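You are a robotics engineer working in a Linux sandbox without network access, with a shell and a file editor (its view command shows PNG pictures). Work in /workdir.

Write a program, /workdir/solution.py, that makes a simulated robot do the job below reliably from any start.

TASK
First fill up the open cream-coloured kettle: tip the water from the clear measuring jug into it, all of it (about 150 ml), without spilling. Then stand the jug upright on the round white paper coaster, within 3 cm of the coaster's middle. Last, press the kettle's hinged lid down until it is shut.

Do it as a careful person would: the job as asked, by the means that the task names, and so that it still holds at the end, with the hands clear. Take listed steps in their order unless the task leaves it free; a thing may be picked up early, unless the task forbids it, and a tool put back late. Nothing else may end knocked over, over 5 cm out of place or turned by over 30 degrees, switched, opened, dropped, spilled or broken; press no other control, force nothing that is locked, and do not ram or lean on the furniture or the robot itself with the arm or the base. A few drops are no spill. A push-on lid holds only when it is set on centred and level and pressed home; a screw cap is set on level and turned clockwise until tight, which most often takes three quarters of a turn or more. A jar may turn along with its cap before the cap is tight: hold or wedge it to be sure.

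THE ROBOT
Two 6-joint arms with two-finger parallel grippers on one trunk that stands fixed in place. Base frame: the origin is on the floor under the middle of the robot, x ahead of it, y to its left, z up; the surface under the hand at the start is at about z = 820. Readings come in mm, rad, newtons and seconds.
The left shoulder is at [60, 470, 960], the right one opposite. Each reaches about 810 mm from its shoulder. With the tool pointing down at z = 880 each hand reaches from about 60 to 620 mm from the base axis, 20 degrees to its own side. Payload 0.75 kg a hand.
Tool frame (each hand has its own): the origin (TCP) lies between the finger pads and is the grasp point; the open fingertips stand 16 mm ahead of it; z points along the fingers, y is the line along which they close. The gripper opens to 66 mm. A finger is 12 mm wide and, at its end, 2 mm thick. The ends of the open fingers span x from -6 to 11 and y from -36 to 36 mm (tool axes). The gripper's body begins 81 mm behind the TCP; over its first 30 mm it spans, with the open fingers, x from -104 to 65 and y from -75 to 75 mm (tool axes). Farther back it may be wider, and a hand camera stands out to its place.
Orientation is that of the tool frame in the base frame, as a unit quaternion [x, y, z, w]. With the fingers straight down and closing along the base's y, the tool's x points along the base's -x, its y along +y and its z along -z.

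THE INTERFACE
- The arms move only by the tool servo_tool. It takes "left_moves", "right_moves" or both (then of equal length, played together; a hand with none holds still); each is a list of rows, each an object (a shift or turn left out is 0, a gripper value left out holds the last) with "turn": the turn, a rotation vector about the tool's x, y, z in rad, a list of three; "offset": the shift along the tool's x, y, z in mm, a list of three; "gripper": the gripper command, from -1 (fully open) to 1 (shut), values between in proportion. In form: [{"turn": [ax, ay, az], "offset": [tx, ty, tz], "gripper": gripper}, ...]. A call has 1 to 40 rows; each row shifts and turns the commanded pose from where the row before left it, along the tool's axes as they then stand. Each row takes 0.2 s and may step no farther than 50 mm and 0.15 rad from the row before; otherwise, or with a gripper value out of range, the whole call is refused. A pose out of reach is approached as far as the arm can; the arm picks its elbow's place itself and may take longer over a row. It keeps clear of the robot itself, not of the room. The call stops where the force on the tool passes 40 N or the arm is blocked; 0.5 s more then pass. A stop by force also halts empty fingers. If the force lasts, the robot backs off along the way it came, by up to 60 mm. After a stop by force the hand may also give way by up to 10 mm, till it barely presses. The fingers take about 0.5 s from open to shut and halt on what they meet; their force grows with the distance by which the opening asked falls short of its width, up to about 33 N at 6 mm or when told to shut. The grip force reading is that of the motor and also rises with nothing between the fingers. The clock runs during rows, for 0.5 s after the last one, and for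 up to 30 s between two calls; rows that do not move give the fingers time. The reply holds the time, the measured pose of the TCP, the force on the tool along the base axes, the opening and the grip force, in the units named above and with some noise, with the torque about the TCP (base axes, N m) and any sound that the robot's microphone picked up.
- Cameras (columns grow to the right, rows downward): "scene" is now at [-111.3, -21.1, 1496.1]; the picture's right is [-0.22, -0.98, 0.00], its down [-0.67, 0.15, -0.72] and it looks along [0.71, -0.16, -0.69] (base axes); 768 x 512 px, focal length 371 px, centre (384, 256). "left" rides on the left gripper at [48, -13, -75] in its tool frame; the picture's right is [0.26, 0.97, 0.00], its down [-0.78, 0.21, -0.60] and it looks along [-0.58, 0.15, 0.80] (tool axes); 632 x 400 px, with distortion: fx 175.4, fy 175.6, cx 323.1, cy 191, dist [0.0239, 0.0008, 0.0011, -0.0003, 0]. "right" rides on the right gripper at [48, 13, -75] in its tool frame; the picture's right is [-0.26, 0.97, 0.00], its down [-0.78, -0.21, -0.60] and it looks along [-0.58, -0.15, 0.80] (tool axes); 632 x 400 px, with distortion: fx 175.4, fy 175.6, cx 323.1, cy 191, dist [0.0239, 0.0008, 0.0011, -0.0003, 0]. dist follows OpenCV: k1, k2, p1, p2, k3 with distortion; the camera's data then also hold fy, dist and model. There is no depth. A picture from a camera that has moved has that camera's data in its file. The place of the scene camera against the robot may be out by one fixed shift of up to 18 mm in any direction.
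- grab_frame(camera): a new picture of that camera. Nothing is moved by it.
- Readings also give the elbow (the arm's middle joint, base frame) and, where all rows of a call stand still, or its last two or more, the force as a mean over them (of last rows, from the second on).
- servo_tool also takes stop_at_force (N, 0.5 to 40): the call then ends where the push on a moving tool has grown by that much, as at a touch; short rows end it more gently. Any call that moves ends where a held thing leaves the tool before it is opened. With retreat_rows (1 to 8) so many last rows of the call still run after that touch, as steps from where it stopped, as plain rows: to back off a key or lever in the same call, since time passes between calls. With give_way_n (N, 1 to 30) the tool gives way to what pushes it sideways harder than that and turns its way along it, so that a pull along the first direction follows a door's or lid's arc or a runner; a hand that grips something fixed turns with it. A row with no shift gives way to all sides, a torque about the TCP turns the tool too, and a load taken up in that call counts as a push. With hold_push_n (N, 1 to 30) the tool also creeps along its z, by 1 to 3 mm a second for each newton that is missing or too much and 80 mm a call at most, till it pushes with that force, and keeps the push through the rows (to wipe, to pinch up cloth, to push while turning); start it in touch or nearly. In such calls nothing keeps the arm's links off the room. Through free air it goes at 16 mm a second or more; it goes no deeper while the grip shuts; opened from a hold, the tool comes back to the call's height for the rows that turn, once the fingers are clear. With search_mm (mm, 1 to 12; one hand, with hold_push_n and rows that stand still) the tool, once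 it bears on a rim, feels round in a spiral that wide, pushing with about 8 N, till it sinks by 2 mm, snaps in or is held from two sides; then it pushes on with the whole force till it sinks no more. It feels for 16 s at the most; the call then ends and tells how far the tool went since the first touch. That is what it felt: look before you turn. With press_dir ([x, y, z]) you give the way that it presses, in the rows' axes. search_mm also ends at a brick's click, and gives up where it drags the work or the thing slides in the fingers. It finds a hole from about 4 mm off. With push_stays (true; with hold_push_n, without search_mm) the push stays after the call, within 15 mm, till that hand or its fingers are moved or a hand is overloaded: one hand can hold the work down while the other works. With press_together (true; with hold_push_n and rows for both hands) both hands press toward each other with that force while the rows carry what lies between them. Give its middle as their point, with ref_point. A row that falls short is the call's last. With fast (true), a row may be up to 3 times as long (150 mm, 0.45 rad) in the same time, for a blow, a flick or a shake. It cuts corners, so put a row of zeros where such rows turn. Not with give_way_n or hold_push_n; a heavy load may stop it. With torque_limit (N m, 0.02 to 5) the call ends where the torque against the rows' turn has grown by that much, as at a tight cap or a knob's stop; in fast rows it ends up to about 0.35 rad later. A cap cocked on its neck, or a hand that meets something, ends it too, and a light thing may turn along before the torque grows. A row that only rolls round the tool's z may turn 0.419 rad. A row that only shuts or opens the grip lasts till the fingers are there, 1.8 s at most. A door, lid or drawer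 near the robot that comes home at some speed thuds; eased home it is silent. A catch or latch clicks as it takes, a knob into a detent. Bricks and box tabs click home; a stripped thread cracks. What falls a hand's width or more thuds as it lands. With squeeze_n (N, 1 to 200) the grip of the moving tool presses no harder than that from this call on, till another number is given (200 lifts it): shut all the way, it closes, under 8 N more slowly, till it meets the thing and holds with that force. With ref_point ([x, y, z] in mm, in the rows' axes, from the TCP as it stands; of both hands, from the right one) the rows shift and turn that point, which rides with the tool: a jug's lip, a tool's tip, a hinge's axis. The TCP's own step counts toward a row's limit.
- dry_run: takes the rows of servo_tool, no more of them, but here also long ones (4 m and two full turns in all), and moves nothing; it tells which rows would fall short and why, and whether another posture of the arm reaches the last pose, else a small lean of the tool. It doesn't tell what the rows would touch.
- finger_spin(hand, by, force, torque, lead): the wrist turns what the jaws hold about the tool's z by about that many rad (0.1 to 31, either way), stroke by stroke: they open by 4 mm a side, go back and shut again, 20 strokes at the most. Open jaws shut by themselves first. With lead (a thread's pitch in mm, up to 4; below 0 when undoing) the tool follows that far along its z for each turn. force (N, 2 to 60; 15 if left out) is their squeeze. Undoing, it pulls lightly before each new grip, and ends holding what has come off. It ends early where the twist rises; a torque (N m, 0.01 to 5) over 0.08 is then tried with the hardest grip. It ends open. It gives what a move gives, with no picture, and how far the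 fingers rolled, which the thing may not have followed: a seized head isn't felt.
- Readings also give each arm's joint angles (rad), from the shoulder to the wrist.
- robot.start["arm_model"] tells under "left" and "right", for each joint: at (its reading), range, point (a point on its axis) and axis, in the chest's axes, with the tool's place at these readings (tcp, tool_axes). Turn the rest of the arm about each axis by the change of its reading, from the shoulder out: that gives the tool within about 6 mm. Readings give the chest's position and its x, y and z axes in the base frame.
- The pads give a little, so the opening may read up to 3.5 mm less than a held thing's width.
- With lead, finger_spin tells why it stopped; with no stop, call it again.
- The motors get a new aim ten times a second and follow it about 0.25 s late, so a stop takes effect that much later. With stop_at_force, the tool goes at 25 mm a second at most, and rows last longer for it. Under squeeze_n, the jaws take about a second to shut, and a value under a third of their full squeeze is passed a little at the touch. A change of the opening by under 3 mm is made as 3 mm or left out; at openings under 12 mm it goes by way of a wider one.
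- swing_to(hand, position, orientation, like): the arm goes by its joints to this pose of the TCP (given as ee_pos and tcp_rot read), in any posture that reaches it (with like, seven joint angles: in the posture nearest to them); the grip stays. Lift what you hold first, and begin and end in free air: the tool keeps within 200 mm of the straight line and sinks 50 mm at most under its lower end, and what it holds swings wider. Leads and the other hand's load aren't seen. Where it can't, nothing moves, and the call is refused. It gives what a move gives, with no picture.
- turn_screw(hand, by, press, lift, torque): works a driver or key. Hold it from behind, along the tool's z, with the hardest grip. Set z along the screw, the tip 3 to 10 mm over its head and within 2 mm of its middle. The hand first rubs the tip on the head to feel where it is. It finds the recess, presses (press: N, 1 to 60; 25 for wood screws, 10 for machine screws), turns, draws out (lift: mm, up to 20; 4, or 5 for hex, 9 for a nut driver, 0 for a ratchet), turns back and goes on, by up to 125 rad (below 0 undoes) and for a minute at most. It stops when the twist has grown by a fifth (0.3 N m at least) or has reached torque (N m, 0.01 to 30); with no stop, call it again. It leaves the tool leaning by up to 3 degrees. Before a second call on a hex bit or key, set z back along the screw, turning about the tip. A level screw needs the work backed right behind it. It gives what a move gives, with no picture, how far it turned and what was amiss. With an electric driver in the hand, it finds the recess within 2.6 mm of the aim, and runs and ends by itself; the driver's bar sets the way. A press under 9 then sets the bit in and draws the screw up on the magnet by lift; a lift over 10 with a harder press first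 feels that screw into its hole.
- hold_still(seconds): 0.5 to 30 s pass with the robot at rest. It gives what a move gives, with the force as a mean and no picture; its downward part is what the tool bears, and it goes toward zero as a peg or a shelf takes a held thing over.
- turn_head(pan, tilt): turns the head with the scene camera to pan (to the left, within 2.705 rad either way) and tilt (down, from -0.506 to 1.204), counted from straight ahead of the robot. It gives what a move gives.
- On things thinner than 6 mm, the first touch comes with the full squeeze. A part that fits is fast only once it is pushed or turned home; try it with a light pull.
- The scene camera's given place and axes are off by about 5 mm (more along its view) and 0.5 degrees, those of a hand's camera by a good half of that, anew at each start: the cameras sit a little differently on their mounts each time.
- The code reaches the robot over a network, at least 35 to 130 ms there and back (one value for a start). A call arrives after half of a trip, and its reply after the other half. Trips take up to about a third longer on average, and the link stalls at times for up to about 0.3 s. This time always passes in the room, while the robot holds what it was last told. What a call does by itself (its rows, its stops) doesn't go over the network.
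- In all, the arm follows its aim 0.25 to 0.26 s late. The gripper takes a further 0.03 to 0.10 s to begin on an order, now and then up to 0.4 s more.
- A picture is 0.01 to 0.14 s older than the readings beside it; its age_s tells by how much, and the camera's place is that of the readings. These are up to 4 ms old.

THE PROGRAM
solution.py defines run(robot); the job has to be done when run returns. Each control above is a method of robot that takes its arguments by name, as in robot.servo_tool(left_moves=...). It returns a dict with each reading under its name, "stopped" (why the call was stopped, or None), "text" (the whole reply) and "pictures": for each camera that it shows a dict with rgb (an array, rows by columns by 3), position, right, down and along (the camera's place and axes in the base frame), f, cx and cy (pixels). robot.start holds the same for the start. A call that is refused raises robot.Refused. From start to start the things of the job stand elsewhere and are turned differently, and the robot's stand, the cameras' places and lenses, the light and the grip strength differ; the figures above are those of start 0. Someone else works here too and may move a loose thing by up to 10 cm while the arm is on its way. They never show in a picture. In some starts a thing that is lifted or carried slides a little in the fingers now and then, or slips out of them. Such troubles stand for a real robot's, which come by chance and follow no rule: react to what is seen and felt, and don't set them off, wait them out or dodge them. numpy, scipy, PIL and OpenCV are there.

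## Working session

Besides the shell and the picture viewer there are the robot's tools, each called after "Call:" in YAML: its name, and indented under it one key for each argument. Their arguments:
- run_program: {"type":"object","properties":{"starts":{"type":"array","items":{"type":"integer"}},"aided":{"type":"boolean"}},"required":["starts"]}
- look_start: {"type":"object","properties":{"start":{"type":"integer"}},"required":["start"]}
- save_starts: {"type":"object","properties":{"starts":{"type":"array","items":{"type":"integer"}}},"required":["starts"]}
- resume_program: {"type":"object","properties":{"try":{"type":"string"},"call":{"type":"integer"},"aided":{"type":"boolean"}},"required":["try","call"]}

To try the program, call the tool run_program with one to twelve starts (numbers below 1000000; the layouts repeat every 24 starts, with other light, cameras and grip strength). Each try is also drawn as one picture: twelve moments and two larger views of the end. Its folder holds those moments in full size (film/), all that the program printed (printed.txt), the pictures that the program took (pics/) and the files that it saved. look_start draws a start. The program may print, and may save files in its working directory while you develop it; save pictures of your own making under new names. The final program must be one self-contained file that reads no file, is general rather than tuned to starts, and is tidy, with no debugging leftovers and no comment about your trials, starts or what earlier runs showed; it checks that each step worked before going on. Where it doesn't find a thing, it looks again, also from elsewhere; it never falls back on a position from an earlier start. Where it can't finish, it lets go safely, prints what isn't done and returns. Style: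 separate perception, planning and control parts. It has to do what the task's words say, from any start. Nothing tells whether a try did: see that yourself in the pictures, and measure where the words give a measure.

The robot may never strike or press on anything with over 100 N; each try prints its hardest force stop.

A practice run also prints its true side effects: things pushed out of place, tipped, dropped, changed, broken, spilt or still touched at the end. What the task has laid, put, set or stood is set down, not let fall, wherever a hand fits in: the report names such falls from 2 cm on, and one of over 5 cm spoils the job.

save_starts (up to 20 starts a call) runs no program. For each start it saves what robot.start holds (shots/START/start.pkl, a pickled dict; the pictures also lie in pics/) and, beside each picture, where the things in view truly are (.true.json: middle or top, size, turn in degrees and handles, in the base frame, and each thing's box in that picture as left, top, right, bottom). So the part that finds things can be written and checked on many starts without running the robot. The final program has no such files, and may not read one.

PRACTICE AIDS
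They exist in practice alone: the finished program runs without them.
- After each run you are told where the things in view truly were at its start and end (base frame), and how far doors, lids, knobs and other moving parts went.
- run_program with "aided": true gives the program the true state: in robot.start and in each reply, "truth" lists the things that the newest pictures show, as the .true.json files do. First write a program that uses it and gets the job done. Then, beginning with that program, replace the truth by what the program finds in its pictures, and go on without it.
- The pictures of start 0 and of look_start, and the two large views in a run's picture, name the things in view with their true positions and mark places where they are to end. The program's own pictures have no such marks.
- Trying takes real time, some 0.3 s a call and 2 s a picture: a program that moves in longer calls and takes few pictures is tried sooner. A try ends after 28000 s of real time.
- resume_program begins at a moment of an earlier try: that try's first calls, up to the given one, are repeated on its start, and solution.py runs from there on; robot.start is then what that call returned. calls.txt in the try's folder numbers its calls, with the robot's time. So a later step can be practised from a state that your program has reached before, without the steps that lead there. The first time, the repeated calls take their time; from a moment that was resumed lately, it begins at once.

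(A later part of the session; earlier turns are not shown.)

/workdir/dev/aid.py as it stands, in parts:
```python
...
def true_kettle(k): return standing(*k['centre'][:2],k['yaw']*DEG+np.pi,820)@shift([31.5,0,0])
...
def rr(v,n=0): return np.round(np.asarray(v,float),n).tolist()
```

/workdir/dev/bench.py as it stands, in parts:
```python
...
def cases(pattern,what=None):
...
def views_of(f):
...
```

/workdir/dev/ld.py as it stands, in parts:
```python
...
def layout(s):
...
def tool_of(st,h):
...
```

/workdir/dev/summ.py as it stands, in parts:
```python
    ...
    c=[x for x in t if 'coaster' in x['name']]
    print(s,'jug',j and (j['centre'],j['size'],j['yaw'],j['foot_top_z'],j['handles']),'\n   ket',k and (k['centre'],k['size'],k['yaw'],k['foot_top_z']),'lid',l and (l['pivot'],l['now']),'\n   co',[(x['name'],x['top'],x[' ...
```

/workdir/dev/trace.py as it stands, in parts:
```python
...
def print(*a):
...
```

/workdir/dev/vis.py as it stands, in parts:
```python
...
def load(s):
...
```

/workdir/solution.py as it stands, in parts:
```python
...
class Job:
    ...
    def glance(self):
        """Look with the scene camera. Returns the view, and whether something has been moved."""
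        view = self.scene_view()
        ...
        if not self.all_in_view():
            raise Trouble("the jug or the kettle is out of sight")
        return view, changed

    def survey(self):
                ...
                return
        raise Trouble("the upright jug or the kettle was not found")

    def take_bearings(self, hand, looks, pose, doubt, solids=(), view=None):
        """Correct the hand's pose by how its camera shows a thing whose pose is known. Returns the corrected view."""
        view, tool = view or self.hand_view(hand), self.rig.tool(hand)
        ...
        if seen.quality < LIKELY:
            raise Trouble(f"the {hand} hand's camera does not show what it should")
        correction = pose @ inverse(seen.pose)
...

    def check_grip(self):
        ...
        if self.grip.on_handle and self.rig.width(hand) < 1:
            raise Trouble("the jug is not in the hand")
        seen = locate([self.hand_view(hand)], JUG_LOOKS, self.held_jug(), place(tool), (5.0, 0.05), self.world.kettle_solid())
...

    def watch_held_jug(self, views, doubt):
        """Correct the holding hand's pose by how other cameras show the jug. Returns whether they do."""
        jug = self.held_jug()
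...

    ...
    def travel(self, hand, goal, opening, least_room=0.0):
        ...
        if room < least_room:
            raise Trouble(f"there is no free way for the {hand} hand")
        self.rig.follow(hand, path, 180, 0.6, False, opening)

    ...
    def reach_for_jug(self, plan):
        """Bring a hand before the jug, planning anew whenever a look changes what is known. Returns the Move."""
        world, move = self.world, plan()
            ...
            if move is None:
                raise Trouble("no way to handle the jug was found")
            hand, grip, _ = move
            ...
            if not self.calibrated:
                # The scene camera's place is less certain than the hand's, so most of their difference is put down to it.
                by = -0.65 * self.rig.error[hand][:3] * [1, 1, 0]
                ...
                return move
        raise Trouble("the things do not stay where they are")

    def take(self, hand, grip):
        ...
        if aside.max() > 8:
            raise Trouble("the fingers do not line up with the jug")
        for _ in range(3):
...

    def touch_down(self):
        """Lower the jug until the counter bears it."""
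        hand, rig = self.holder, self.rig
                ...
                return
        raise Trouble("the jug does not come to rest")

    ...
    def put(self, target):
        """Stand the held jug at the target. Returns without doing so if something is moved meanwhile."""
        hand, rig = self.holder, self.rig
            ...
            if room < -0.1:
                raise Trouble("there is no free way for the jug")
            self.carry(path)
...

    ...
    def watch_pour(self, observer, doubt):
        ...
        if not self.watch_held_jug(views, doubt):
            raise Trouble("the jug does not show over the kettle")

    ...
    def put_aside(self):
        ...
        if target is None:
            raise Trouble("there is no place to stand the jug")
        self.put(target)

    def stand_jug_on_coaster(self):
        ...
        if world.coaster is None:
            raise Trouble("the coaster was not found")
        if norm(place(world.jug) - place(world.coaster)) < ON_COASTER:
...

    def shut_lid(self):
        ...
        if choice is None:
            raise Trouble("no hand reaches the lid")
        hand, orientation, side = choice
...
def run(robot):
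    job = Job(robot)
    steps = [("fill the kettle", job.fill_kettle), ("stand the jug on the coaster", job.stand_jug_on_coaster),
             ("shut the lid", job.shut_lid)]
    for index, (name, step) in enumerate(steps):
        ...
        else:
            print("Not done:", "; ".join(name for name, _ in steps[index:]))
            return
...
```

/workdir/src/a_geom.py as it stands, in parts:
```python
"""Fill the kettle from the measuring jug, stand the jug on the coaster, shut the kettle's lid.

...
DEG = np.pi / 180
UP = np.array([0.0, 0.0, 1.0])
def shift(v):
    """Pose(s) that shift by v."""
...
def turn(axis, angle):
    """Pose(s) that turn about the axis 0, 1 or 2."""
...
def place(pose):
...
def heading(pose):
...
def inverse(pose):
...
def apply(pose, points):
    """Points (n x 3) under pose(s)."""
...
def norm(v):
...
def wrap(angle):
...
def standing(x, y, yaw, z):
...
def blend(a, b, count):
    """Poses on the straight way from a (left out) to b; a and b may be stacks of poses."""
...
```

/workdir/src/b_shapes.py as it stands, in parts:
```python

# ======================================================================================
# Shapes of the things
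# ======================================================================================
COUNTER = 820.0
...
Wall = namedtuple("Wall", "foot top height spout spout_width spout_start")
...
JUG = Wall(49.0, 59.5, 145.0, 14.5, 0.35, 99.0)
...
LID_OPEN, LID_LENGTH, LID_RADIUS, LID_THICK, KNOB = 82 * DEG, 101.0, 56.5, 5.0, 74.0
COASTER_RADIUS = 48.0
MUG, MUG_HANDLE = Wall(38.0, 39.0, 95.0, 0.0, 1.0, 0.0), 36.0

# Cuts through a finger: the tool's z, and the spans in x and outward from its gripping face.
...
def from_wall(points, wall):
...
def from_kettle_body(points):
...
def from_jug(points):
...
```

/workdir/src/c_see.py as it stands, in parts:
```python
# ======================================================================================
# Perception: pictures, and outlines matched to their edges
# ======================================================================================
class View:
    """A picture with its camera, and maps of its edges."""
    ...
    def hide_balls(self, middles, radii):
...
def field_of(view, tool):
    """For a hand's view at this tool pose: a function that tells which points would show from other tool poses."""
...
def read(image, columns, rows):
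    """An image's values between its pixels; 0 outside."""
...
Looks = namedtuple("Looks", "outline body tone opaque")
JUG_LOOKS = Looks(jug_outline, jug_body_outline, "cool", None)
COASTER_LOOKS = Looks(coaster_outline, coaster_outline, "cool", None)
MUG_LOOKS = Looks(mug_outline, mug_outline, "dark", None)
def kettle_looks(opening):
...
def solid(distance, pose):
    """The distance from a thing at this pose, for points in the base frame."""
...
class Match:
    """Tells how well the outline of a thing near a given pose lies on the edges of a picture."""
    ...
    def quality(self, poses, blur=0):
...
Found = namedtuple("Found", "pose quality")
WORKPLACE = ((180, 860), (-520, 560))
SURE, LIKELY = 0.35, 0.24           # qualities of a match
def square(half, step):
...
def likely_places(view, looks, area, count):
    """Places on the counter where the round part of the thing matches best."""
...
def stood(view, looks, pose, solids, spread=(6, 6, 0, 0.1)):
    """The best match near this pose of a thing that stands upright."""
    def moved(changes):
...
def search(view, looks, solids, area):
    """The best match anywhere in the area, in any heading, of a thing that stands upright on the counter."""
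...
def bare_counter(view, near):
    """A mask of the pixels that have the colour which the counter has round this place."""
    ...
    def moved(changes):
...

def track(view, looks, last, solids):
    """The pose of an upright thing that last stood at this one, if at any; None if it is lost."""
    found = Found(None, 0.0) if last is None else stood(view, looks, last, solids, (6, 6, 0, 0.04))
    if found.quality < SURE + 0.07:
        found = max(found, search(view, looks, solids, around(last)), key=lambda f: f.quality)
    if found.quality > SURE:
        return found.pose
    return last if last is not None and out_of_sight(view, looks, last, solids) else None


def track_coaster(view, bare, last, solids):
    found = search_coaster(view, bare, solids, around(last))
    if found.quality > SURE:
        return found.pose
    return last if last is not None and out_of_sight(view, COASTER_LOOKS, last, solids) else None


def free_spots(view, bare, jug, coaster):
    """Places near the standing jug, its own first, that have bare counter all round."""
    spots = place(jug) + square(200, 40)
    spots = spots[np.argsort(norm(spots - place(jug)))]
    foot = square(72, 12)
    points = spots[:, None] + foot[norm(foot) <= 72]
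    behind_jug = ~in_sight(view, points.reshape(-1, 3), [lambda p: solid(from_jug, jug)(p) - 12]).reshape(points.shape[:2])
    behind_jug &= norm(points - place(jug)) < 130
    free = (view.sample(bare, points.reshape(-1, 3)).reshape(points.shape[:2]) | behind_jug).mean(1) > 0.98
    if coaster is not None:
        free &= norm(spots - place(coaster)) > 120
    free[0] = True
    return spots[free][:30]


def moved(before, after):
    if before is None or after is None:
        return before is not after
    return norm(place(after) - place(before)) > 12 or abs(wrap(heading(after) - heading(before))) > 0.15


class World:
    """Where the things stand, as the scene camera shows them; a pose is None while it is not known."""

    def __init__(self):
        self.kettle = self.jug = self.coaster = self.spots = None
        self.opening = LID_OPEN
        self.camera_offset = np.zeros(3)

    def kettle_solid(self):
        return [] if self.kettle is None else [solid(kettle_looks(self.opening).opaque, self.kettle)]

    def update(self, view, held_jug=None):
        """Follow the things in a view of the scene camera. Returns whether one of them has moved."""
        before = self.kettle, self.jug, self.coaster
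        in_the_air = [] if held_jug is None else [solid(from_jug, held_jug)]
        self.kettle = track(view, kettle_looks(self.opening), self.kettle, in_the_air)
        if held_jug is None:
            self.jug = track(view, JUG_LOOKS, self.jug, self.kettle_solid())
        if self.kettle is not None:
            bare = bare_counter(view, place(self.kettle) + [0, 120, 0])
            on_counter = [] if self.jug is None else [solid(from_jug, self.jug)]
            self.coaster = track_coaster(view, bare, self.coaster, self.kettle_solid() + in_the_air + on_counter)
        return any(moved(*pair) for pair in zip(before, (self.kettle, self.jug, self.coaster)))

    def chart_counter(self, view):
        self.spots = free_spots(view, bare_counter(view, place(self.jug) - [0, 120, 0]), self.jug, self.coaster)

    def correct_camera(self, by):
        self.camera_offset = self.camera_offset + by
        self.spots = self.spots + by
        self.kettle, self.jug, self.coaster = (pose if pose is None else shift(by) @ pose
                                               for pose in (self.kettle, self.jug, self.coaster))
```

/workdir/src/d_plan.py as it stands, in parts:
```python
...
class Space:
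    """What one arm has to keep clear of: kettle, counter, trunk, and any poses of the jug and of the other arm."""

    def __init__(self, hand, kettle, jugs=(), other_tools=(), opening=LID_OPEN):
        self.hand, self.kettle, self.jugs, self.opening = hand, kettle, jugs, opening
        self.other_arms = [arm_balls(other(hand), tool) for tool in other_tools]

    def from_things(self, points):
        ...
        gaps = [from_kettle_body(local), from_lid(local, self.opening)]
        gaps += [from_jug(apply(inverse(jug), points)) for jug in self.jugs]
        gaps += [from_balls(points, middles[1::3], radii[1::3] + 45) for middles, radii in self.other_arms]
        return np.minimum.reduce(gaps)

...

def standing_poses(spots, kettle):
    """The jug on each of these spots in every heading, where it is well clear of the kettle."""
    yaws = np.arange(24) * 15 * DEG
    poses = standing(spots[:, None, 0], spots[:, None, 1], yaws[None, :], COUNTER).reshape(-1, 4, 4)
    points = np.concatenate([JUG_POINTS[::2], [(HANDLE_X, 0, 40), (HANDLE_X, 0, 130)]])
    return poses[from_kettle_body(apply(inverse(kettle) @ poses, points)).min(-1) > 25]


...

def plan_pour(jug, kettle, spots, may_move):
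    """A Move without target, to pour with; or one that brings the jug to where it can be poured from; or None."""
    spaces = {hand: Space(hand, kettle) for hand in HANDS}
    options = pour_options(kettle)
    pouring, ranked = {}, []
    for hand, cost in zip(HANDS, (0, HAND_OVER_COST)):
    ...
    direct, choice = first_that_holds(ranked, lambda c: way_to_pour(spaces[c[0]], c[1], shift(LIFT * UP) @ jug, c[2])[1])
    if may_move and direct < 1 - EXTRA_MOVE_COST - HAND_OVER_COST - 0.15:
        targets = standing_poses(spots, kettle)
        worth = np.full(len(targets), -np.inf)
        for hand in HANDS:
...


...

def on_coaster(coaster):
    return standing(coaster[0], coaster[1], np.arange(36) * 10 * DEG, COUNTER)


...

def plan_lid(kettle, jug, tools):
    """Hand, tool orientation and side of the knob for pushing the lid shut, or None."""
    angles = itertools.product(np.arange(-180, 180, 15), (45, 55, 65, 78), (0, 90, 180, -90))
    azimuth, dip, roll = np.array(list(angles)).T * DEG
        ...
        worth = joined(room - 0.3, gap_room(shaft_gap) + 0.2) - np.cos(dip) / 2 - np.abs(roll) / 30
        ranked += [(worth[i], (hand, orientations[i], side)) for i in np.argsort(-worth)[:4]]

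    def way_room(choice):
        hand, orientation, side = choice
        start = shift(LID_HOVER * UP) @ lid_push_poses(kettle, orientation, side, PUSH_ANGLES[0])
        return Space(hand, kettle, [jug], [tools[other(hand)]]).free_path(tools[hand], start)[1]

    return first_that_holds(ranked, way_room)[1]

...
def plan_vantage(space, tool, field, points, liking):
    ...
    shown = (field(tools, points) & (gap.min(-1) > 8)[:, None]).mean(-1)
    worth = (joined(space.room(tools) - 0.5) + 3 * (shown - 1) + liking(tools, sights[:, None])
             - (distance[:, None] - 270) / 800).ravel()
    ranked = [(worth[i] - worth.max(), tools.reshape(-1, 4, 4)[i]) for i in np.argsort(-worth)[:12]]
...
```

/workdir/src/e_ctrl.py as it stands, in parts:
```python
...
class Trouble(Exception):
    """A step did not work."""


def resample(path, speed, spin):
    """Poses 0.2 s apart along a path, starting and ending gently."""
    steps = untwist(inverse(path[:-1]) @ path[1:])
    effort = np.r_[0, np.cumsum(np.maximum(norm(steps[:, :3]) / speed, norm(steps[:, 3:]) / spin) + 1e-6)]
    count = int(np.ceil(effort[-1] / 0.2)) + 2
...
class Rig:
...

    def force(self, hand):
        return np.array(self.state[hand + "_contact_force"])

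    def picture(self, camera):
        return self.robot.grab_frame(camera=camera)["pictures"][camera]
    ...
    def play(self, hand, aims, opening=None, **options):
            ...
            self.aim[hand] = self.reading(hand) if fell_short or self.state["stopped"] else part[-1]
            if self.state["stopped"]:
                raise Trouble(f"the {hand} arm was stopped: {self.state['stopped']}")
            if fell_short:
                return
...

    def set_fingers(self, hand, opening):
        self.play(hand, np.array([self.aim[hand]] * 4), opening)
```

```bash
cd /workdir && cp -r src src_v011 && python3 - <<'EOF'
import re
s=open('src/b_shapes.py').read()
s=s.replace("MUG, MUG_HANDLE = Wall(38.0, 39.0, 95.0, 0.0, 1.0, 0.0), 36.0\n","MUG = Wall(38.0, 39.0, 95.0, 0.0, 1.0, 0.0)\n")
open('src/b_shapes.py','w').write(s)

s=open('src/c_see.py').read()
old=s[s.index("def track(view"):s.index("def free_spots")]
new='''def track(view, looks, last, solids):
    """The pose of an upright thing that last stood at this one, if at any; None if it is lost."""
    found = Found(None, 0.0) if last is None else stood(view, looks, last, solids, (6, 6, 0, 0.04))
    if found.quality < SURE + 0.07:
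        rival = search(view, looks, solids, around(last))
        # Where the handle is covered, a wrong heading at the same place can match a little better than the right one.
        only_turned = last is not None and norm(place(rival.pose) - place(last)) < 12
        if rival.quality > found.quality + 0.2 * only_turned:
            found = rival
    if found.quality > SURE:
        return found.pose
    return last if last is not None and out_of_sight(view, looks, last, solids) else None


def track_coaster(view, bare, last, solids):
    found = search_coaster(view, bare, solids, around(last))
    if found.quality > SURE:
        return found.pose
    if last is not None and (out_of_sight(view, COASTER_LOOKS, last, solids) or is_white_disc(view, bare, last, solids)):
        return last
    return None


def search_mugs(view, solids):
    """The places of mugs and the like, apart from the given things."""
    spots = [spot for spot in likely_places(view, MUG_LOOKS, WORKPLACE, 6) if all(far(spot[None]) > 45 for far in solids)]
    found = [stood(view, MUG_LOOKS, shift(spot), solids, (5, 5, 0, 0)) for spot in spots]
    return [place(f.pose) for f in found if f.quality > SURE + 0.03]


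def lid_opening(view, kettle):
    """How far the lid stands open. A shut lid has the mouth's outline, so it is told by no other opening matching."""
    best = Found(0.0, SURE)
    for opening in np.linspace(20 * DEG, LID_OPEN, 13):
        match = Match(view, Looks(partial(lid_outline, opening=opening), None, "dark", None), kettle)
        best = max(best, Found(opening, match.quality(shift(square(2, 2)) @ kettle, 0.7).max()), key=lambda f: f.quality)
    return best.pose


'''
s=s.replace(old,new)
old=s[s.index("class World:"):]
new='''class World:
    """Where the things stand, as the scene camera shows them; a pose is None while it is not known."""

    def __init__(self):
        self.kettle = self.jug = self.coaster = self.spots = None
        self.mugs = []
        self.opening = LID_OPEN
        self.all_in_view = False
        self.camera_offset = np.zeros(3)

    def kettle_solid(self):
        return [] if self.kettle is None else [solid(kettle_looks(self.opening).opaque, self.kettle)]

    def update(self, view, held_jug=None):
        """Follow the things in a view of the scene camera. Returns whether one of them has moved."""
        before = self.kettle, self.jug, self.coaster
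        kettle = track(view, kettle_looks(self.opening), self.kettle, [] if held_jug is None else [solid(from_jug, held_jug)])
        if kettle is not None:
            self.kettle = kettle
        if held_jug is None:
            self.jug = track(view, JUG_LOOKS, self.jug, self.kettle_solid())
        jug = self.jug if held_jug is None else held_jug
        self.all_in_view = kettle is not None and jug is not None
        if self.all_in_view:
            self.update_coaster(view, jug)
        return any(moved(*pair) for pair in zip(before, (self.kettle, self.jug, self.coaster)))

    def update_coaster(self, view, jug):
        bare = bare_counter(view, place(self.kettle) + [0, 120, 0])
        self.coaster = track_coaster(view, bare, self.coaster, self.kettle_solid() + [solid(from_jug, jug)])

    def chart_counter(self, view):
        """Note where the counter is free, and where mugs stand."""
        self.spots = free_spots(view, bare_counter(view, place(self.jug) - [0, 120, 0]), self.jug, self.coaster)
        seen = search_mugs(view, self.kettle_solid() + [solid(from_jug, self.jug)])
        self.mugs = seen + [mug for mug in self.mugs if all(norm(mug - other_mug) > 110 for other_mug in seen)]

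    def correct_camera(self, by):
        self.camera_offset = self.camera_offset + by
        self.spots, self.mugs = self.spots + by, [mug + by for mug in self.mugs]
        self.kettle, self.jug, self.coaster = (pose if pose is None else shift(by) @ pose
                                               for pose in (self.kettle, self.jug, self.coaster))
'''
s=s.replace(old,new)
open('src/c_see.py','w').write(s)

s=open('src/d_plan.py').read()
s=s.replace('''    """What one arm has to keep clear of: kettle, counter, trunk, and any poses of the jug and of the other arm."""

    def __init__(self, hand, kettle, jugs=(), other_tools=(), opening=LID_OPEN):
        self.hand, self.kettle, self.jugs, self.opening = hand, kettle, jugs, opening
''','''    """What one arm has to keep clear of: kettle, mugs, counter, trunk, and any poses of the jug and of the other arm."""

    def __init__(self, hand, world, jugs=(), other_tools=()):
        self.hand, self.world, self.jugs = hand, world, jugs
        self.kettle, self.opening, self.mugs = world.kettle, world.opening, world.mugs
''')
s=s.replace('''        gaps += [from_jug(apply(inverse(jug), points)) for jug in self.jugs]
''','''        gaps += [from_jug(apply(inverse(jug), points)) for jug in self.jugs]
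        gaps += [from_wall(points - mug, MUG) for mug in self.mugs]
''')
s=s.replace('''def plan_pour(jug, kettle, spots, may_move):
    """A Move without target, to pour with; or one that brings the jug to where it can be poured from; or None."""
    spaces = {hand: Space(hand, kettle) for hand in HANDS}
    options = pour_options(kettle)
''','''def plan_pour(world):
    """A Move without target, to pour with; or one that brings the jug to where it can be poured from; or None."""
    jug, spaces = world.jug, {hand: Space(hand, world) for hand in HANDS}
    options = pour_options(world.kettle)
''')
s=s.replace('''    if may_move and direct < 1 - EXTRA_MOVE_COST - HAND_OVER_COST - 0.15:
        targets = standing_poses(spots, kettle)
''','''    if direct < 1 - EXTRA_MOVE_COST - HAND_OVER_COST - 0.15:
        targets = standing_poses(world)
''')
s=s.replace('''def standing_poses(spots, kettle):
    """The jug on each of these spots in every heading, where it is well clear of the kettle."""
    yaws = np.arange(24) * 15 * DEG
    poses = standing(spots[:, None, 0], spots[:, None, 1], yaws[None, :], COUNTER).reshape(-1, 4, 4)
''','''def standing_poses(world):
    """The jug on each free spot in every heading, where it is well clear of the kettle."""
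    yaws = np.arange(24) * 15 * DEG
    poses = standing(world.spots[:, None, 0], world.spots[:, None, 1], yaws[None, :], COUNTER).reshape(-1, 4, 4)
''').replace("return poses[from_kettle_body(apply(inverse(kettle) @ poses","return poses[from_kettle_body(apply(inverse(world.kettle) @ poses")
old=s[s.index("def on_coaster(coaster)"):s.index("# ======================================================================================\n# Planning: the lid")]
new='''def on_coaster(world):
    return world.coaster @ turn(2, np.arange(36) * 10 * DEG)


def coaster_worth(space, grips):
    """For each heading on the coaster and each grip; the hand had better stay on the robot's side of it."""
    targets = on_coaster(space.world)
    ahead = place(targets[:, None] @ grip_poses(grips) @ shift([0, 0, -100]))[..., 0] - place(space.world.coaster)[0]
    return joined(take_room(space, targets, grips)) - np.maximum(ahead + 90, 0) / 150


def plan_onto_coaster(space, grip, jug):
    """The pose on the coaster for the jug in this hand, or None if the hand does not get there with ease."""
    targets = on_coaster(space.world)
    worth = coaster_worth(space, [grip])[:, 0] - move_effort(jug, targets) / 3
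    worth, target = first_that_holds(list(zip(worth, targets)), lambda target: carry_room(space, grip, jug, target))
    return target if worth > 0 else None


def plan_hand_over(space, grip, jug):
    """A pose on the counter for the jug in this hand, if possible one from which the other hand can go on; or None."""
    world = space.world
    helper = Space(other(space.hand), world)
    targets = standing_poses(world)
    worth = joined(take_room(space, targets, [grip])[:, 0]) - norm(place(targets) - world.spots[0]) / 1500
    keep = np.argsort(-worth)[:120]
    targets, worth = targets[keep], worth[keep] - move_effort(jug, targets[keep]) / 3
    grips = HANDLE_GRIPS + RIM_GRIPS[::3]
    onward = 1 if world.coaster is None else coaster_worth(helper, grips).max(0)
    worth += np.maximum((joined(take_room(helper, targets, grips)) + onward - costs(grips)).max(1) - 2, -1.5)
    return first_that_holds(list(zip(worth, targets)), lambda target: carry_room(space, grip, jug, target), 20)[1]


def plan_to_coaster(world):
    """A Move that stands the jug on the coaster, or else one that brings it within the other hand's reach; or None."""
    if world.coaster is None:
        return None
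    spaces = {hand: Space(hand, world) for hand in HANDS}
    move = best_move(spaces, world.jug, on_coaster(world), lambda hand, grips: coaster_worth(spaces[hand], grips))[1]
    if move is None:
        targets = standing_poses(world)
        worth = np.max([(joined(take_room(space, targets, HANDLE_GRIPS)) - 1
                         + coaster_worth(space, HANDLE_GRIPS).max(0)).max(1) for space in spaces.values()], 0)
        move = best_stopover(spaces, world.jug, targets, worth)[1]
    return move


'''
s=s.replace(old,new)
s=s.replace('''def plan_lid(kettle, jug, tools):
    """Hand, tool orientation and side of the knob for pushing the lid shut, or None."""
''','''def plan_lid(world, tools):
    """A hand and its tool's poses for pushing the lid shut, or None."""
    kettle = world.kettle
''')
s=s.replace("ranked += [(worth[i], (hand, orientations[i], side)) for i in np.argsort(-worth)[:4]]","ranked += [(worth[i], (hand, poses[i])) for i in np.argsort(-worth)[:4]]")
s=s.replace('''        hand, orientation, side = choice
        start = shift(LID_HOVER * UP) @ lid_push_poses(kettle, orientation, side, PUSH_ANGLES[0])
        return Space(hand, kettle, [jug], [tools[other(hand)]]).free_path(tools[hand], start)[1]
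''','''        hand, poses = choice
        return Space(hand, world, [world.jug], [tools[other(hand)]]).free_path(tools[hand], shift(LID_HOVER * UP) @ poses[0])[1]
''')
s=s.replace('''    worth = (joined(space.room(tools) - 0.5) + 3 * (shown - 1) + liking(tools, sights[:, None])
''','''    balls, radii = arm_balls(space.hand, tools)
    over_clutter = gap_room((balls[..., 2] - radii).min(-1) - COUNTER - 75)
    worth = (joined(space.room(tools) - 0.5, over_clutter) + 3 * (shown - 1) + liking(tools, sights[:, None])
''')
open('src/d_plan.py','w').write(s)

s=open('src/e_ctrl.py').read()
s=s.replace('''    """A step did not work."""

''','''    """A step did not work."""


class Slipped(Trouble):
    """The jug has left the hand."""

''')
s=s.replace('''            if self.state["stopped"]:
                raise Trouble(f"the {hand} arm was stopped: {self.state['stopped']}")
''','''            if self.state["stopped"]:
                raise (Slipped if "left the tool" in self.state["stopped"] else Trouble)(self.state["stopped"])
''')
s=s.replace('''    def force(self, hand):
        return np.array(self.state[hand + "_contact_force"])

''','')
s=s.replace('''    def set_fingers(self, hand, opening):''','''    def step_down(self, hand, by):
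        """Lower the aim, so that the tool sinks or presses harder. Returns how far it sank."""
        before = place(self.reading(hand))[2]
        self.play(hand, blend(self.aim[hand], shift(-by * UP) @ self.aim[hand], 2))
        return before - place(self.reading(hand))[2]

    def set_fingers(self, hand, opening):''')
open('src/e_ctrl.py','w').write(s)
EOF
cat > src/f_job.py <<'EOF'


# ======================================================================================
# The job
# ======================================================================================

WIDE_OPEN = 66.0
# Doubts about a pose, in mm and rad: after a long move, after a short one, and between two stages of the pour.
FAR_DOUBT, NEAR_DOUBT, POUR_DOUBT = (13.0, 0.06), (4.0, 0.02), (6.0, 0.03)
POUR_STAGES = np.array([45, 57, 68, 78, 90, 103]) * DEG
EMPTY_TIP = 97 * DEG
ON_COASTER = 18.0
# The fingers' gap widens toward the palm, so their opening tells how deep the handle lies in them.
SNUG_OPENING = (5.0, 8.7)
ATTEMPTS = 8


def grip_opening(grip):
    return 30.0 if grip.on_handle else 46.0


class Job:
    def __init__(self, robot):
        self.rig, self.world = Rig(robot), World()
        self.holder = self.grip = None          # the hand that holds the jug, and how
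        self.at_jug = None                      # the hand whose fingers are round the jug's handle or rim
        self.calibrated = False
        self.fields = {hand: field_of(hand_view(robot.start["pictures"][hand], self.rig.tool(hand), WIDE_OPEN),
                                      self.rig.tool(hand)) for hand in HANDS}

    # ---- looking

    def held_jug(self):
        return None if self.holder is None else self.rig.tool(self.holder) @ inverse(self.grip.pose)

    def scene_view(self):
        view = View(self.rig.picture("scene"))
        view.pose[:3, 3] += self.world.camera_offset
        for hand in HANDS:
            middles, radii = arm_balls(hand, self.rig.tool(hand))
            view.hide_balls(middles, radii + 10)
        return view

    def hand_view(self, hand):
        view = hand_view(self.rig.picture(hand), self.rig.reading(hand), self.rig.width(hand))
        view.pose = self.rig.tool(hand) @ inverse(self.rig.reading(hand)) @ view.pose
        return view

    def glance(self):
        """Look with the scene camera. Returns the view, and whether something has been moved."""
        view = self.scene_view()
        changed = self.world.update(view, self.held_jug())
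        if not self.world.all_in_view:
            raise Trouble("the jug or the kettle is out of sight")
        return view, changed

    def glance_at_kettle(self, planned_for):
        view, _ = self.glance()
        if moved(planned_for, self.world.kettle):
            raise Trouble("the kettle has been moved")
        return view

    def survey(self):
        """Find jug and kettle, turning the head where they do not show. Returns the view."""
        pan, tilt = self.rig.robot.start["head pan, tilt"]
        for aside in (None, 0.35, -0.35, 0.0):
            if aside is not None:
                self.rig.turn_head(pan + aside, tilt)
            view = self.scene_view()
            self.world.update(view, self.held_jug())
            if self.world.all_in_view:
                if self.holder is None:
                    self.world.chart_counter(view)
                return view
        raise Trouble("the upright jug or the kettle was not found")

    def look_for_coaster(self):
        """Where the scene camera does not show the coaster, try the hands' cameras, which look from the sides."""
        world = self.world
        for hand in HANDS:
            if world.coaster is None:
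                world.update_coaster(self.take_bearings(hand, JUG_LOOKS, world.jug, FAR_DOUBT, world.kettle_solid()), world.jug)
        if world.coaster is None:
            raise Trouble("the coaster was not found")

    def take_bearings(self, hand, looks, pose, doubt, solids=(), view=None):
        """Correct the hand's pose by how its camera shows a thing whose pose is known. Returns the corrected view."""
        view, tool = view or self.hand_view(hand), self.rig.tool(hand)
        seen = locate([view], looks, pose, place(tool), doubt, solids)
        if seen.quality < LIKELY:
            raise Trouble(f"the {hand} hand's camera does not show what it should")
        correction = pose @ inverse(seen.pose)
        self.rig.believe(hand, correction @ tool)
        view.pose = correction @ view.pose
        return view

    def check_grip(self):
        """Make sure that the jug is still in the hand, and see how it lies there."""
        hand = self.holder
        tool = self.rig.tool(hand)
        seen = locate([self.hand_view(hand)], JUG_LOOKS, self.held_jug(), place(tool), (5.0, 0.05), self.world.kettle_solid())
        if self.rig.width(hand) < 0.5 and seen.quality < SURE:
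            raise Slipped("the jug is not in the hand")
        if seen.quality > LIKELY:
            self.grip = self.grip._replace(pose=inverse(seen.pose) @ tool)

    def watch_held_jug(self, views, doubt):
        """Correct the holding hand's pose by how other cameras show the jug. Returns whether they do."""
        jug = self.held_jug()
        seen = locate(views, JUG_LOOKS, jug, place(jug @ shift(JUG.height / 2 * UP)), doubt, self.world.kettle_solid())
        if seen.quality > LIKELY:
            self.rig.believe(self.holder, seen.pose @ self.grip.pose)
        return seen.quality > LIKELY

    def watch_pour(self, observer, kettle, doubt):
        """See where the jug is against the kettle: with the scene camera, and with the observing hand's if there is one."""
        rig, world = self.rig, self.world
        views = [self.glance_at_kettle(kettle)]
        if observer is not None:
            view = self.hand_view(observer)
            middles, radii = arm_balls(self.holder, rig.tool(self.holder))
            nearer = norm(middles - place(view.pose)) < norm(place(self.held_jug()) - place(view.pose)) + 30
            view.hide_balls(middles[nearer], radii[nearer] + 5)
            views.append(self.take_bearings(observer, kettle_looks(world.opening), world.kettle, doubt, view=view))
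        if not self.watch_held_jug(views, doubt):
            raise Trouble("the jug does not show over the kettle")

    # ---- moving the empty hand

    def space(self, hand):
        jug = self.world.jug if self.holder is None else self.held_jug()
        jugs = [] if jug is None or hand == self.holder else [jug]
        return Space(hand, self.world, jugs, [self.rig.tool(other(hand))])

    def travel(self, hand, goal, opening, least_room=0.0):
        if self.rig.miss(hand, goal) < 25:
            return
        path, room = self.space(hand).free_path(self.rig.tool(hand), goal)
        if room < least_room:
            raise Trouble(f"there is no free way for the {hand} hand")
        self.rig.follow(hand, path, 180, 0.6, False, opening)

    def go_home(self, hand):
        self.rig.error[hand] = np.zeros(6)
        self.travel(hand, self.rig.home[hand], WIDE_OPEN, -np.inf)

    def withdraw(self):
        """Open the fingers that are at the jug, draw them back, and clear the view."""
        hand, rig = self.at_jug, self.rig
        if hand is not None:
            rig.set_fingers(hand, grip_opening(self.grip))
            rig.follow(hand, shift(8 * UP) @ rig.tool(hand) @ shift([0, 0, -APPROACH]), 60, 0.3)
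            self.at_jug = None
        for hand in HANDS:
            self.go_home(hand)

    def post_observer(self, hand, jugs, scene_eye):
        """Bring the free hand to where it sees the jug in these poses. Returns the hand, or None if there is no such place."""
        space = Space(hand, self.world, [self.held_jug(), *jugs[[0, -1]]],
                      [jug @ self.grip.pose for jug in (self.held_jug(), *jugs[[0, -1]])])
        vantage = plan_pour_vantage(space, self.rig.tool(hand), self.fields[hand], jugs[1], scene_eye)
        if vantage is None:
            return None
        self.travel(hand, vantage, WIDE_OPEN)
        return hand

    # ---- handling the jug

    def reach_for_jug(self, plan):
        """Bring a hand before the jug, planning anew whenever a look changes what is known. Returns the Move."""
        world = self.world
        move = plan(world)
        for _ in range(5):
            if move is None:
                raise Trouble("no way to handle the jug was found")
            hand, grip, _ = move
            self.go_home(other(hand))
            self.travel(hand, plan_stand_off(self.space(hand), world.jug, grip), grip_opening(grip))
            if self.glance()[1]:
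                move = plan(world)
                continue
            self.take_bearings(hand, JUG_LOOKS, world.jug, FAR_DOUBT, world.kettle_solid())
            if not self.calibrated:
                # The scene camera's place is less certain than the hand's, so most of their difference is put down to it.
                by = -0.65 * self.rig.error[hand][:3] * [1, 1, 0]
                world.correct_camera(by)
                self.rig.error[hand][:3] += by
                self.calibrated, move = True, plan(world)
            if move is not None and move.hand == hand and move.grip is grip:
                return move
        raise Trouble("the things do not stay where they are")

    def steer_in(self, hand, goal):
        """Lead the open fingers round the handle or rim, by the hand's camera."""
        rig, world = self.rig, self.world

        def off_after_move_to(pose, speed):
            rig.follow(hand, pose, speed, 0.3, opening=grip_opening(self.grip))
            self.take_bearings(hand, JUG_LOOKS, world.jug, NEAR_DOUBT, world.kettle_solid())
            return np.abs(place(inverse(goal) @ rig.tool(hand)))

        for back in (75, 52, 48, 45, 42):
            aside = off_after_move_to(goal @ shift([0, 0, -back]), 60)[:2]
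            if back < 60 and np.all(aside < [4.5, 3]):
                break
        if aside.max() > 8:
            raise Trouble("the fingers do not line up with the jug")
        for _ in range(3):
            if np.all(off_after_move_to(goal, 45) < [7, 5, 4]):
                break

    def take(self, hand, grip):
        """From before the jug: go in, grip, and lift."""
        rig, world = self.rig, self.world
        self.at_jug, self.grip = hand, grip
        self.steer_in(hand, world.jug @ grip.pose)
        rig.set_fingers(hand, 0)
        for _ in range(2):
            if grip.on_handle and not SNUG_OPENING[0] < rig.width(hand) < SNUG_OPENING[1]:
                better = rig.tool(hand) @ shift([0, 0, 5 if rig.width(hand) > SNUG_OPENING[0] else -5])
                rig.set_fingers(hand, grip_opening(grip))
                rig.follow(hand, better, 45, 0.3)
                rig.set_fingers(hand, 0)
        if not 1 < rig.width(hand) < 13:
            raise Trouble("the fingers have missed their hold on the jug")
        self.holder, self.grip = hand, grip._replace(pose=inverse(world.jug) @ rig.tool(hand))
        world.jug = None
        self.check_grip()
        rig.reach(hand, shift(LIFT * UP) @ rig.tool(hand), 10)
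        self.check_grip()

    def carry(self, path):
        self.rig.follow(self.holder, path, 130, 0.45, False)
        self.check_grip()

    def touch_down(self):
        """Lower the jug until the counter bears it."""
        hand, rig = self.holder, self.rig
        rig.follow(hand, shift(-(place(self.held_jug())[2] - COUNTER - 6) * UP) @ rig.tool(hand), 35, 0.3)
        for _ in range(9):
            if rig.step_down(hand, 6) < 3 and rig.lag(hand)[2] < -3:
                return
        raise Trouble("the jug does not come to rest")

    def put(self, target):
        """Stand the held jug at the target. Returns without doing so if something is moved meanwhile."""
        hand, rig = self.holder, self.rig
        above = shift((LIFT + 15) * UP) @ target
        if rig.miss(hand, above @ self.grip.pose) > 25:
            rig.error[hand] = np.zeros(6)
            path, room = self.space(hand).carry_path(self.grip.pose, self.held_jug(), above)
            if room < -0.1:
                raise Trouble("there is no free way for the jug")
            self.carry(path)
        view = self.scene_view()
        if self.world.update(view, self.held_jug()):
            return
        self.watch_held_jug([view], (9.0, 0.03))
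        rig.reach(hand, shift(28 * UP) @ target @ self.grip.pose, 6, 2)
        self.touch_down()
        jug = self.held_jug()
        self.holder, self.world.jug = None, standing(*place(jug)[:2], heading(jug), COUNTER)
        self.withdraw()

    def put_aside(self):
        target = plan_hand_over(self.space(self.holder), self.grip, self.held_jug())
        if target is None:
            raise Trouble("there is no place to stand the jug")
        self.put(target)

    def pour(self, pour):
        """Tip the jug in stages, keeping its lip over the kettle's mouth. Returns whether it was tipped far enough."""
        hand, rig, kettle = self.holder, self.rig, self.world.kettle

        def jug_at(tips):
            return pour_poses(self.world.kettle, pour.azimuth, pour.lip, np.asarray(tips))

        path, _ = way_to_pour(self.space(hand), self.grip, self.held_jug(), pour)
        last_stretch = norm(place(path) - place(path[-1])) < 60
        self.carry(path[:max(last_stretch.argmax(), 1)])
        scene_eye = place(self.glance_at_kettle(kettle).pose)
        observer = self.post_observer(other(hand), jug_at(POUR_STAGES), scene_eye)
        self.watch_pour(observer, kettle, FAR_DOUBT)
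        rig.follow(hand, np.concatenate([path[last_stretch][:-1], jug_at([POUR_START]) @ self.grip.pose]), 70, 0.3)
        try:
            for tip, next_tip in zip(POUR_STAGES, POUR_STAGES[1:]):
                self.check_grip()
                self.watch_pour(observer, kettle, POUR_DOUBT)
                rig.follow(hand, jug_at(np.linspace(tip, next_tip, 4)[1:]) @ self.grip.pose, 40, 0.1)
            rig.wait(2)
            self.watch_pour(observer, kettle, POUR_DOUBT)
            return jug_angles(self.held_jug())[1] > EMPTY_TIP
        finally:
            tips = np.linspace(jug_angles(self.held_jug())[1], POUR_START, 10)[1:]
            rig.follow(hand, jug_at(tips) @ self.grip.pose, 80, 0.4)
            self.go_home(other(hand))

    def press_lid(self, hand, poses):
        """Swing the lid down and press on it. Returns whether its catch clicked or it was pressed hard."""
        rig, clicks = self.rig, self.rig.clicks
        rig.follow(hand, poses[1:-1], 45, 0.3)
        self.world.opening = 0.0
        rig.follow(hand, shift(5 * UP) @ poses[-1], 35, 0.3)
        try:
            for _ in range(12):
                if rig.clicks == clicks:
                    rig.step_down(hand, 5)
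        except Trouble:
            return True
        return rig.clicks > clicks or rig.lag(hand)[2] < -30

    # ---- the steps; each returns whether it is done, and is repeated until it is

    def fill_kettle(self):
        self.survey()
        if self.holder is None:
            move = self.reach_for_jug(plan_pour)
            self.take(move.hand, move.grip)
            if move.target is not None:
                self.put(move.target)
                return False
            self.glance()
        pour = choose_pour(self.space(self.holder), self.grip, self.held_jug())
        if pour is None:
            self.put_aside()
            return False
        return self.pour(pour)

    def stand_jug_on_coaster(self):
        world = self.world
        self.survey()
        if self.holder is not None:
            target = None if world.coaster is None else plan_onto_coaster(self.space(self.holder), self.grip, self.held_jug())
            if target is None:
                self.put_aside()
            else:
                self.put(target)
            return False
        self.look_for_coaster()
        if norm(place(world.jug) - place(world.coaster)) < ON_COASTER:
            return True
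        move = self.reach_for_jug(plan_to_coaster)
        self.take(move.hand, move.grip)
        self.put(move.target)
        return False

    def shut_lid(self):
        rig, world = self.rig, self.world
        world.opening = lid_opening(self.survey(), world.kettle)
        kettle, choice = world.kettle, plan_lid(world, {hand: rig.tool(hand) for hand in HANDS})
        if choice is None:
            raise Trouble("no hand reaches the lid")
        hand, poses = choice
        vantage = plan_lid_vantage(self.space(hand), rig.tool(hand), self.fields[hand], poses[0])
        if vantage is not None:
            self.travel(hand, vantage, WIDE_OPEN)
            self.glance_at_kettle(kettle)
            self.take_bearings(hand, kettle_looks(world.opening), kettle, FAR_DOUBT)
        self.travel(hand, shift(LID_HOVER * UP) @ poses[0], 0)
        self.glance_at_kettle(kettle)
        rig.reach(hand, poses[0], 8)
        pressed_home = self.press_lid(hand, poses)
        rig.follow(hand, shift(80 * UP) @ poses[-1], 60, 0.3, False)
        self.go_home(hand)
        world.opening = lid_opening(self.survey(), world.kettle)
        return pressed_home and world.opening == 0

    # ---- coping with trouble

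    def attempt(self, step):
        """Try a step once. After trouble, get the hands clear, but for one that still holds the jug."""
        try:
            return step()
        except Trouble as why:
            print("Trouble:", why)
            if isinstance(why, Slipped):
                self.holder = None
            if step != self.clear_hands:
                self.attempt(self.clear_hands)
            return False

    def clear_hands(self):
        if self.holder is not None:
            self.go_home(other(self.holder))
        elif self.world.kettle is not None:
            self.withdraw()

    def give_up(self):
        """Stand the jug down if it is still held, and take the hands away."""
        for _ in range(ATTEMPTS):
            if self.holder is not None:
                self.attempt(self.put_aside)
        self.attempt(self.clear_hands)


def run(robot):
    job = Job(robot)
    steps = [("fill the kettle", job.fill_kettle), ("stand the jug on the coaster", job.stand_jug_on_coaster),
             ("shut the lid", job.shut_lid), ("see that the jug is still on the coaster", job.stand_jug_on_coaster)]
    for index, (name, step) in enumerate(steps):
        if not any(job.attempt(step) for _ in range(ATTEMPTS)):
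            job.give_up()
            print("Not done:", "; ".join(name for name, _ in steps[index:]))
            return
        print("Done:", name)
EOF
cd dev && cat > l1.py <<'EOF'
from bench import *
# tracking and lid opening on logged scene views
for f in cases(sys.argv[1],('world',)):
    v=views_of(f)[0];w=World();w.__dict__.update(f['state']);ch=w.update(v,f['held'])
    Kt=true_kettle(f['T']['kettle'])
    if (ch and f['n']>1) or not w.all_in_view or abs(wrap(heading(Kt)-heading(w.kettle)))>0.1: print(f['run'],f['n'],f['tag'],'changed',ch,w.all_in_view,rr(heading(w.kettle)/DEG),rr(heading(Kt)/DEG),'before',rr(heading(f['state']['kettle'])/DEG))
EOF
cat > l2.py <<'EOF'
from bench import *
def prof(view,kettle):
    return [Match(view, Looks(partial(lid_outline, opening=o), None, "dark", None), kettle).quality(shift(square(2, 2)) @ kettle, 0.7).max() for o in np.linspace(20 * DEG, LID_OPEN, 13)]
for s in range(0,40):
    st=pickle.load(open(f'/workdir/shots/{s}/start.pkl','rb'));v=View(st['pictures']['scene']);w=World();w.update(v);w.chart_counter(v)
    p=prof(v,w.kettle);print(s,'lid %.2f other %.2f'%(p[-1],max(p[:-3])),rr(lid_opening(v,w.kettle)/DEG),'mugs',[rr(m[:2]) for m in w.mugs],end=' ')
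    c0=w.coaster;w.coaster=None
    hv=hand_view(st['pictures']['left'],tool_of(st,'left'),66);seen=locate([hv],JUG_LOOKS,w.jug,place(tool_of(st,'left')),(13,.06),w.kettle_solid())
    hv.pose=w.jug@inverse(seen.pose)@hv.pose;w.update_coaster(hv,w.jug);J,K,C,T=layout(s)
    print('| hand q%.2f'%seen.quality,None if w.coaster is None else rr((place(w.coaster)-place(w.jug)-C+place(J))[:2]),'scene',c0 is not None)
EOF
export OMP_NUM_THREADS=1 OPENBLAS_NUM_THREADS=1; python3 l1.py '011*' > o1.txt & python3 l2.py | sed 's/\.0\b//g'; wait; cat o1.txt
```

```text
0 lid 0.54 other 0.22 82 mugs [[611, 460], [776, 111], [912, -28]] | hand q0.45 None scene True
1 lid 0.56 other 0.14 82 mugs [[618, 399], [781, 50], [914, -88]] | hand q0.50 None scene True
2 lid 0.71 other 0.18 82 mugs [[529, 497], [683, 147], [823, 6], [914, 154]] | hand q0.53 None scene True
3 lid 0.45 other 0.05 82 mugs [[519, 512], [676, 165], [911, 173], [816, 26]] | hand q0.41 None scene True
4 lid 0.57 other 0.13 82 mugs [[613, 439], [771, 91], [795, -305], [909, -50]] | hand q0.47 None scene True
5 lid 0.58 other 0.07 82 mugs [[587, 397], [754, 46], [894, -94], [921, 581]] | hand q0.55 None scene True
6 lid 0.53 other 0.06 82 mugs [[573, 512], [734, 157], [871, 13]] | hand q0.36 None scene True
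7 lid 0.40 other 0.13 77 mugs [[572, 396], [734, 46], [907, 580]] | hand q0.55 None scene True
8 lid 0.60 other 0.24 82 mugs [[585, 449], [747, 99], [917, 632]] | hand q0.50 None scene True
9 lid 0.58 other 0.09 82 mugs [[510, 504], [673, 155], [816, 14], [911, 163]] | hand q0.36 None scene False
10 lid 0.72 other 0.18 82 mugs [[635, 439], [792, 90], [824, -274]] | hand q0.39 None scene False
11 lid 0.60 other 0.25 82 mugs [[521, 382], [678, 33], [852, 561], [817, -105], [912, 33]] | hand q0.53 None scene True
12 lid 0.40 other 0.13 82 mugs [[676, 437], [838, 94]] | hand q0.44 None scene True
13 lid 0.50 other 0.13 82 mugs [[692, 565], [852, 214], [769, -2]] | hand q0.39 None scene False
14 lid 0.27 other 0.38 66 mugs [[546, 440], [873, 621], [851, -43], [712, 96]] | hand q0.36 None scene True
15 lid 0.54 other 0.13 82 mugs [[576, 551], [739, 202]] | hand q0.38 None scene True
16 lid 0.49 other 0.13 82 mugs [[512, 490], [672, 145], [909, 153], [859, 146]] | hand q0.59 None scene True
17 lid 0.55 other 0.09 82 mugs [[513, 497], [672, 150], [906, 156], [858, 150], [816, 8]] | hand q0.44 None scene True
18 lid 0.53 other 0.08 82 mugs [[574, 456], [900, 637], [737, 114]] | hand q0.39 None scene False
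19 lid 0.48 other 0.16 82 mugs [[620, 512], [783, 160], [914, 17]] | hand q0.11 None scene False
20 lid 0.69 other 0.21 82 mugs [[508, 501], [897, 165], [665, 155], [804, 16]] | hand q0.34 None scene True
21 lid 0.56 other 0.06 82 mugs [[567, 447], [894, 628], [729, 103], [866, -36], [767, -290]] | hand q0.40 None scene True
22 lid 0.61 other 0.30 82 mugs [[517, 488], [679, 140], [720, -259], [493, -74], [823, -0]] | hand q0.52 None scene True
23 lid 0.42 other 0.11 82 mugs [[561, 442], [722, 94], [885, 622], [864, -45]] | hand q0.38 None scene False
24 lid 0.72 other 0.20 82 mugs [[601, 445], [760, 101], [893, -37], [916, 620]] | hand q0.49 None scene True
25 lid 0.42 other 0.12 82 mugs [[613, 393], [778, 47], [915, -90]] | hand q0.45 None scene True
26 lid 0.68 other 0.22 82 mugs [[517, 511], [677, 165], [911, 172], [816, 24]] | hand q0.58 None scene True
27 lid 0.39 other 0.08 82 mugs [[509, 519], [670, 170], [907, 181], [811, 27]] | hand q0.38 None scene True
28 lid 0.50 other 0.07 82 mugs [[616, 457], [777, 110], [912, -30]] | hand q0.45 None scene True
29 lid 0.51 other 0.13 82 mugs [[560, 383], [718, 40], [884, 564], [859, -98]] | hand q0.45 None scene True
30 lid 0.58 other 0.11 82 mugs [[569, 501], [729, 155], [871, 14]] | hand q0.32 None scene True
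31 lid 0.43 other 0.22 72 mugs [[559, 394], [715, 48], [886, 570], [851, -92]] | hand q0.56 None scene True
32 lid 0.63 other 0.20 82 mugs [[586, 451], [748, 103], [514, -210], [917, 636]] | hand q0.50 None scene True
33 lid 0.50 other 0.09 82 mugs [[508, 495], [666, 153], [901, 163], [810, 14]] | hand q0.38 None scene False
34 lid 0.44 other 0.13 77 mugs [[633, 453], [795, 97], [823, -264]] | hand q0.37 None scene False
35 lid 0.64 other 0.21 82 mugs [[534, 381], [860, 556], [696, 33], [833, -108]] | hand q0.54 None scene True
36 lid 0.32 other 0.13 0 mugs [[663, 449], [820, 103]] | hand q0.40 None scene True
37 lid 0.37 other 0.22 77 mugs [[687, 563], [845, 208], [755, -11]] | hand q0.45 None scene False
38 lid 0.41 other 0.32 82 mugs [[563, 465], [895, 647], [852, -25]] | hand q0.44 None scene True
39 lid 0.25 other 0.11 0 mugs [[572, 543], [728, 197], [865, 55]] | hand q0.33 None scene True
011_start3 59 shut_lid changed False True 0.0 108.0 before -0.0
011_start3 63 shut_lid changed False True 0.0 108.0 before 0.0
011_start3 67 shut_lid changed False True 0.0 108.0 before 0.0
011_start3 71 shut_lid changed False True 0.0 108.0 before -0.0
011_start5 41 carry changed False True -166.0 116.0 before -167.0
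011_start5 45 stand_jug_on_coaster changed False True -166.0 116.0 before -166.0
011_start5 48 carry changed True True 116.0 116.0 before -166.0
011_start9 18 carry changed True True 130.0 130.0 before 130.0
```

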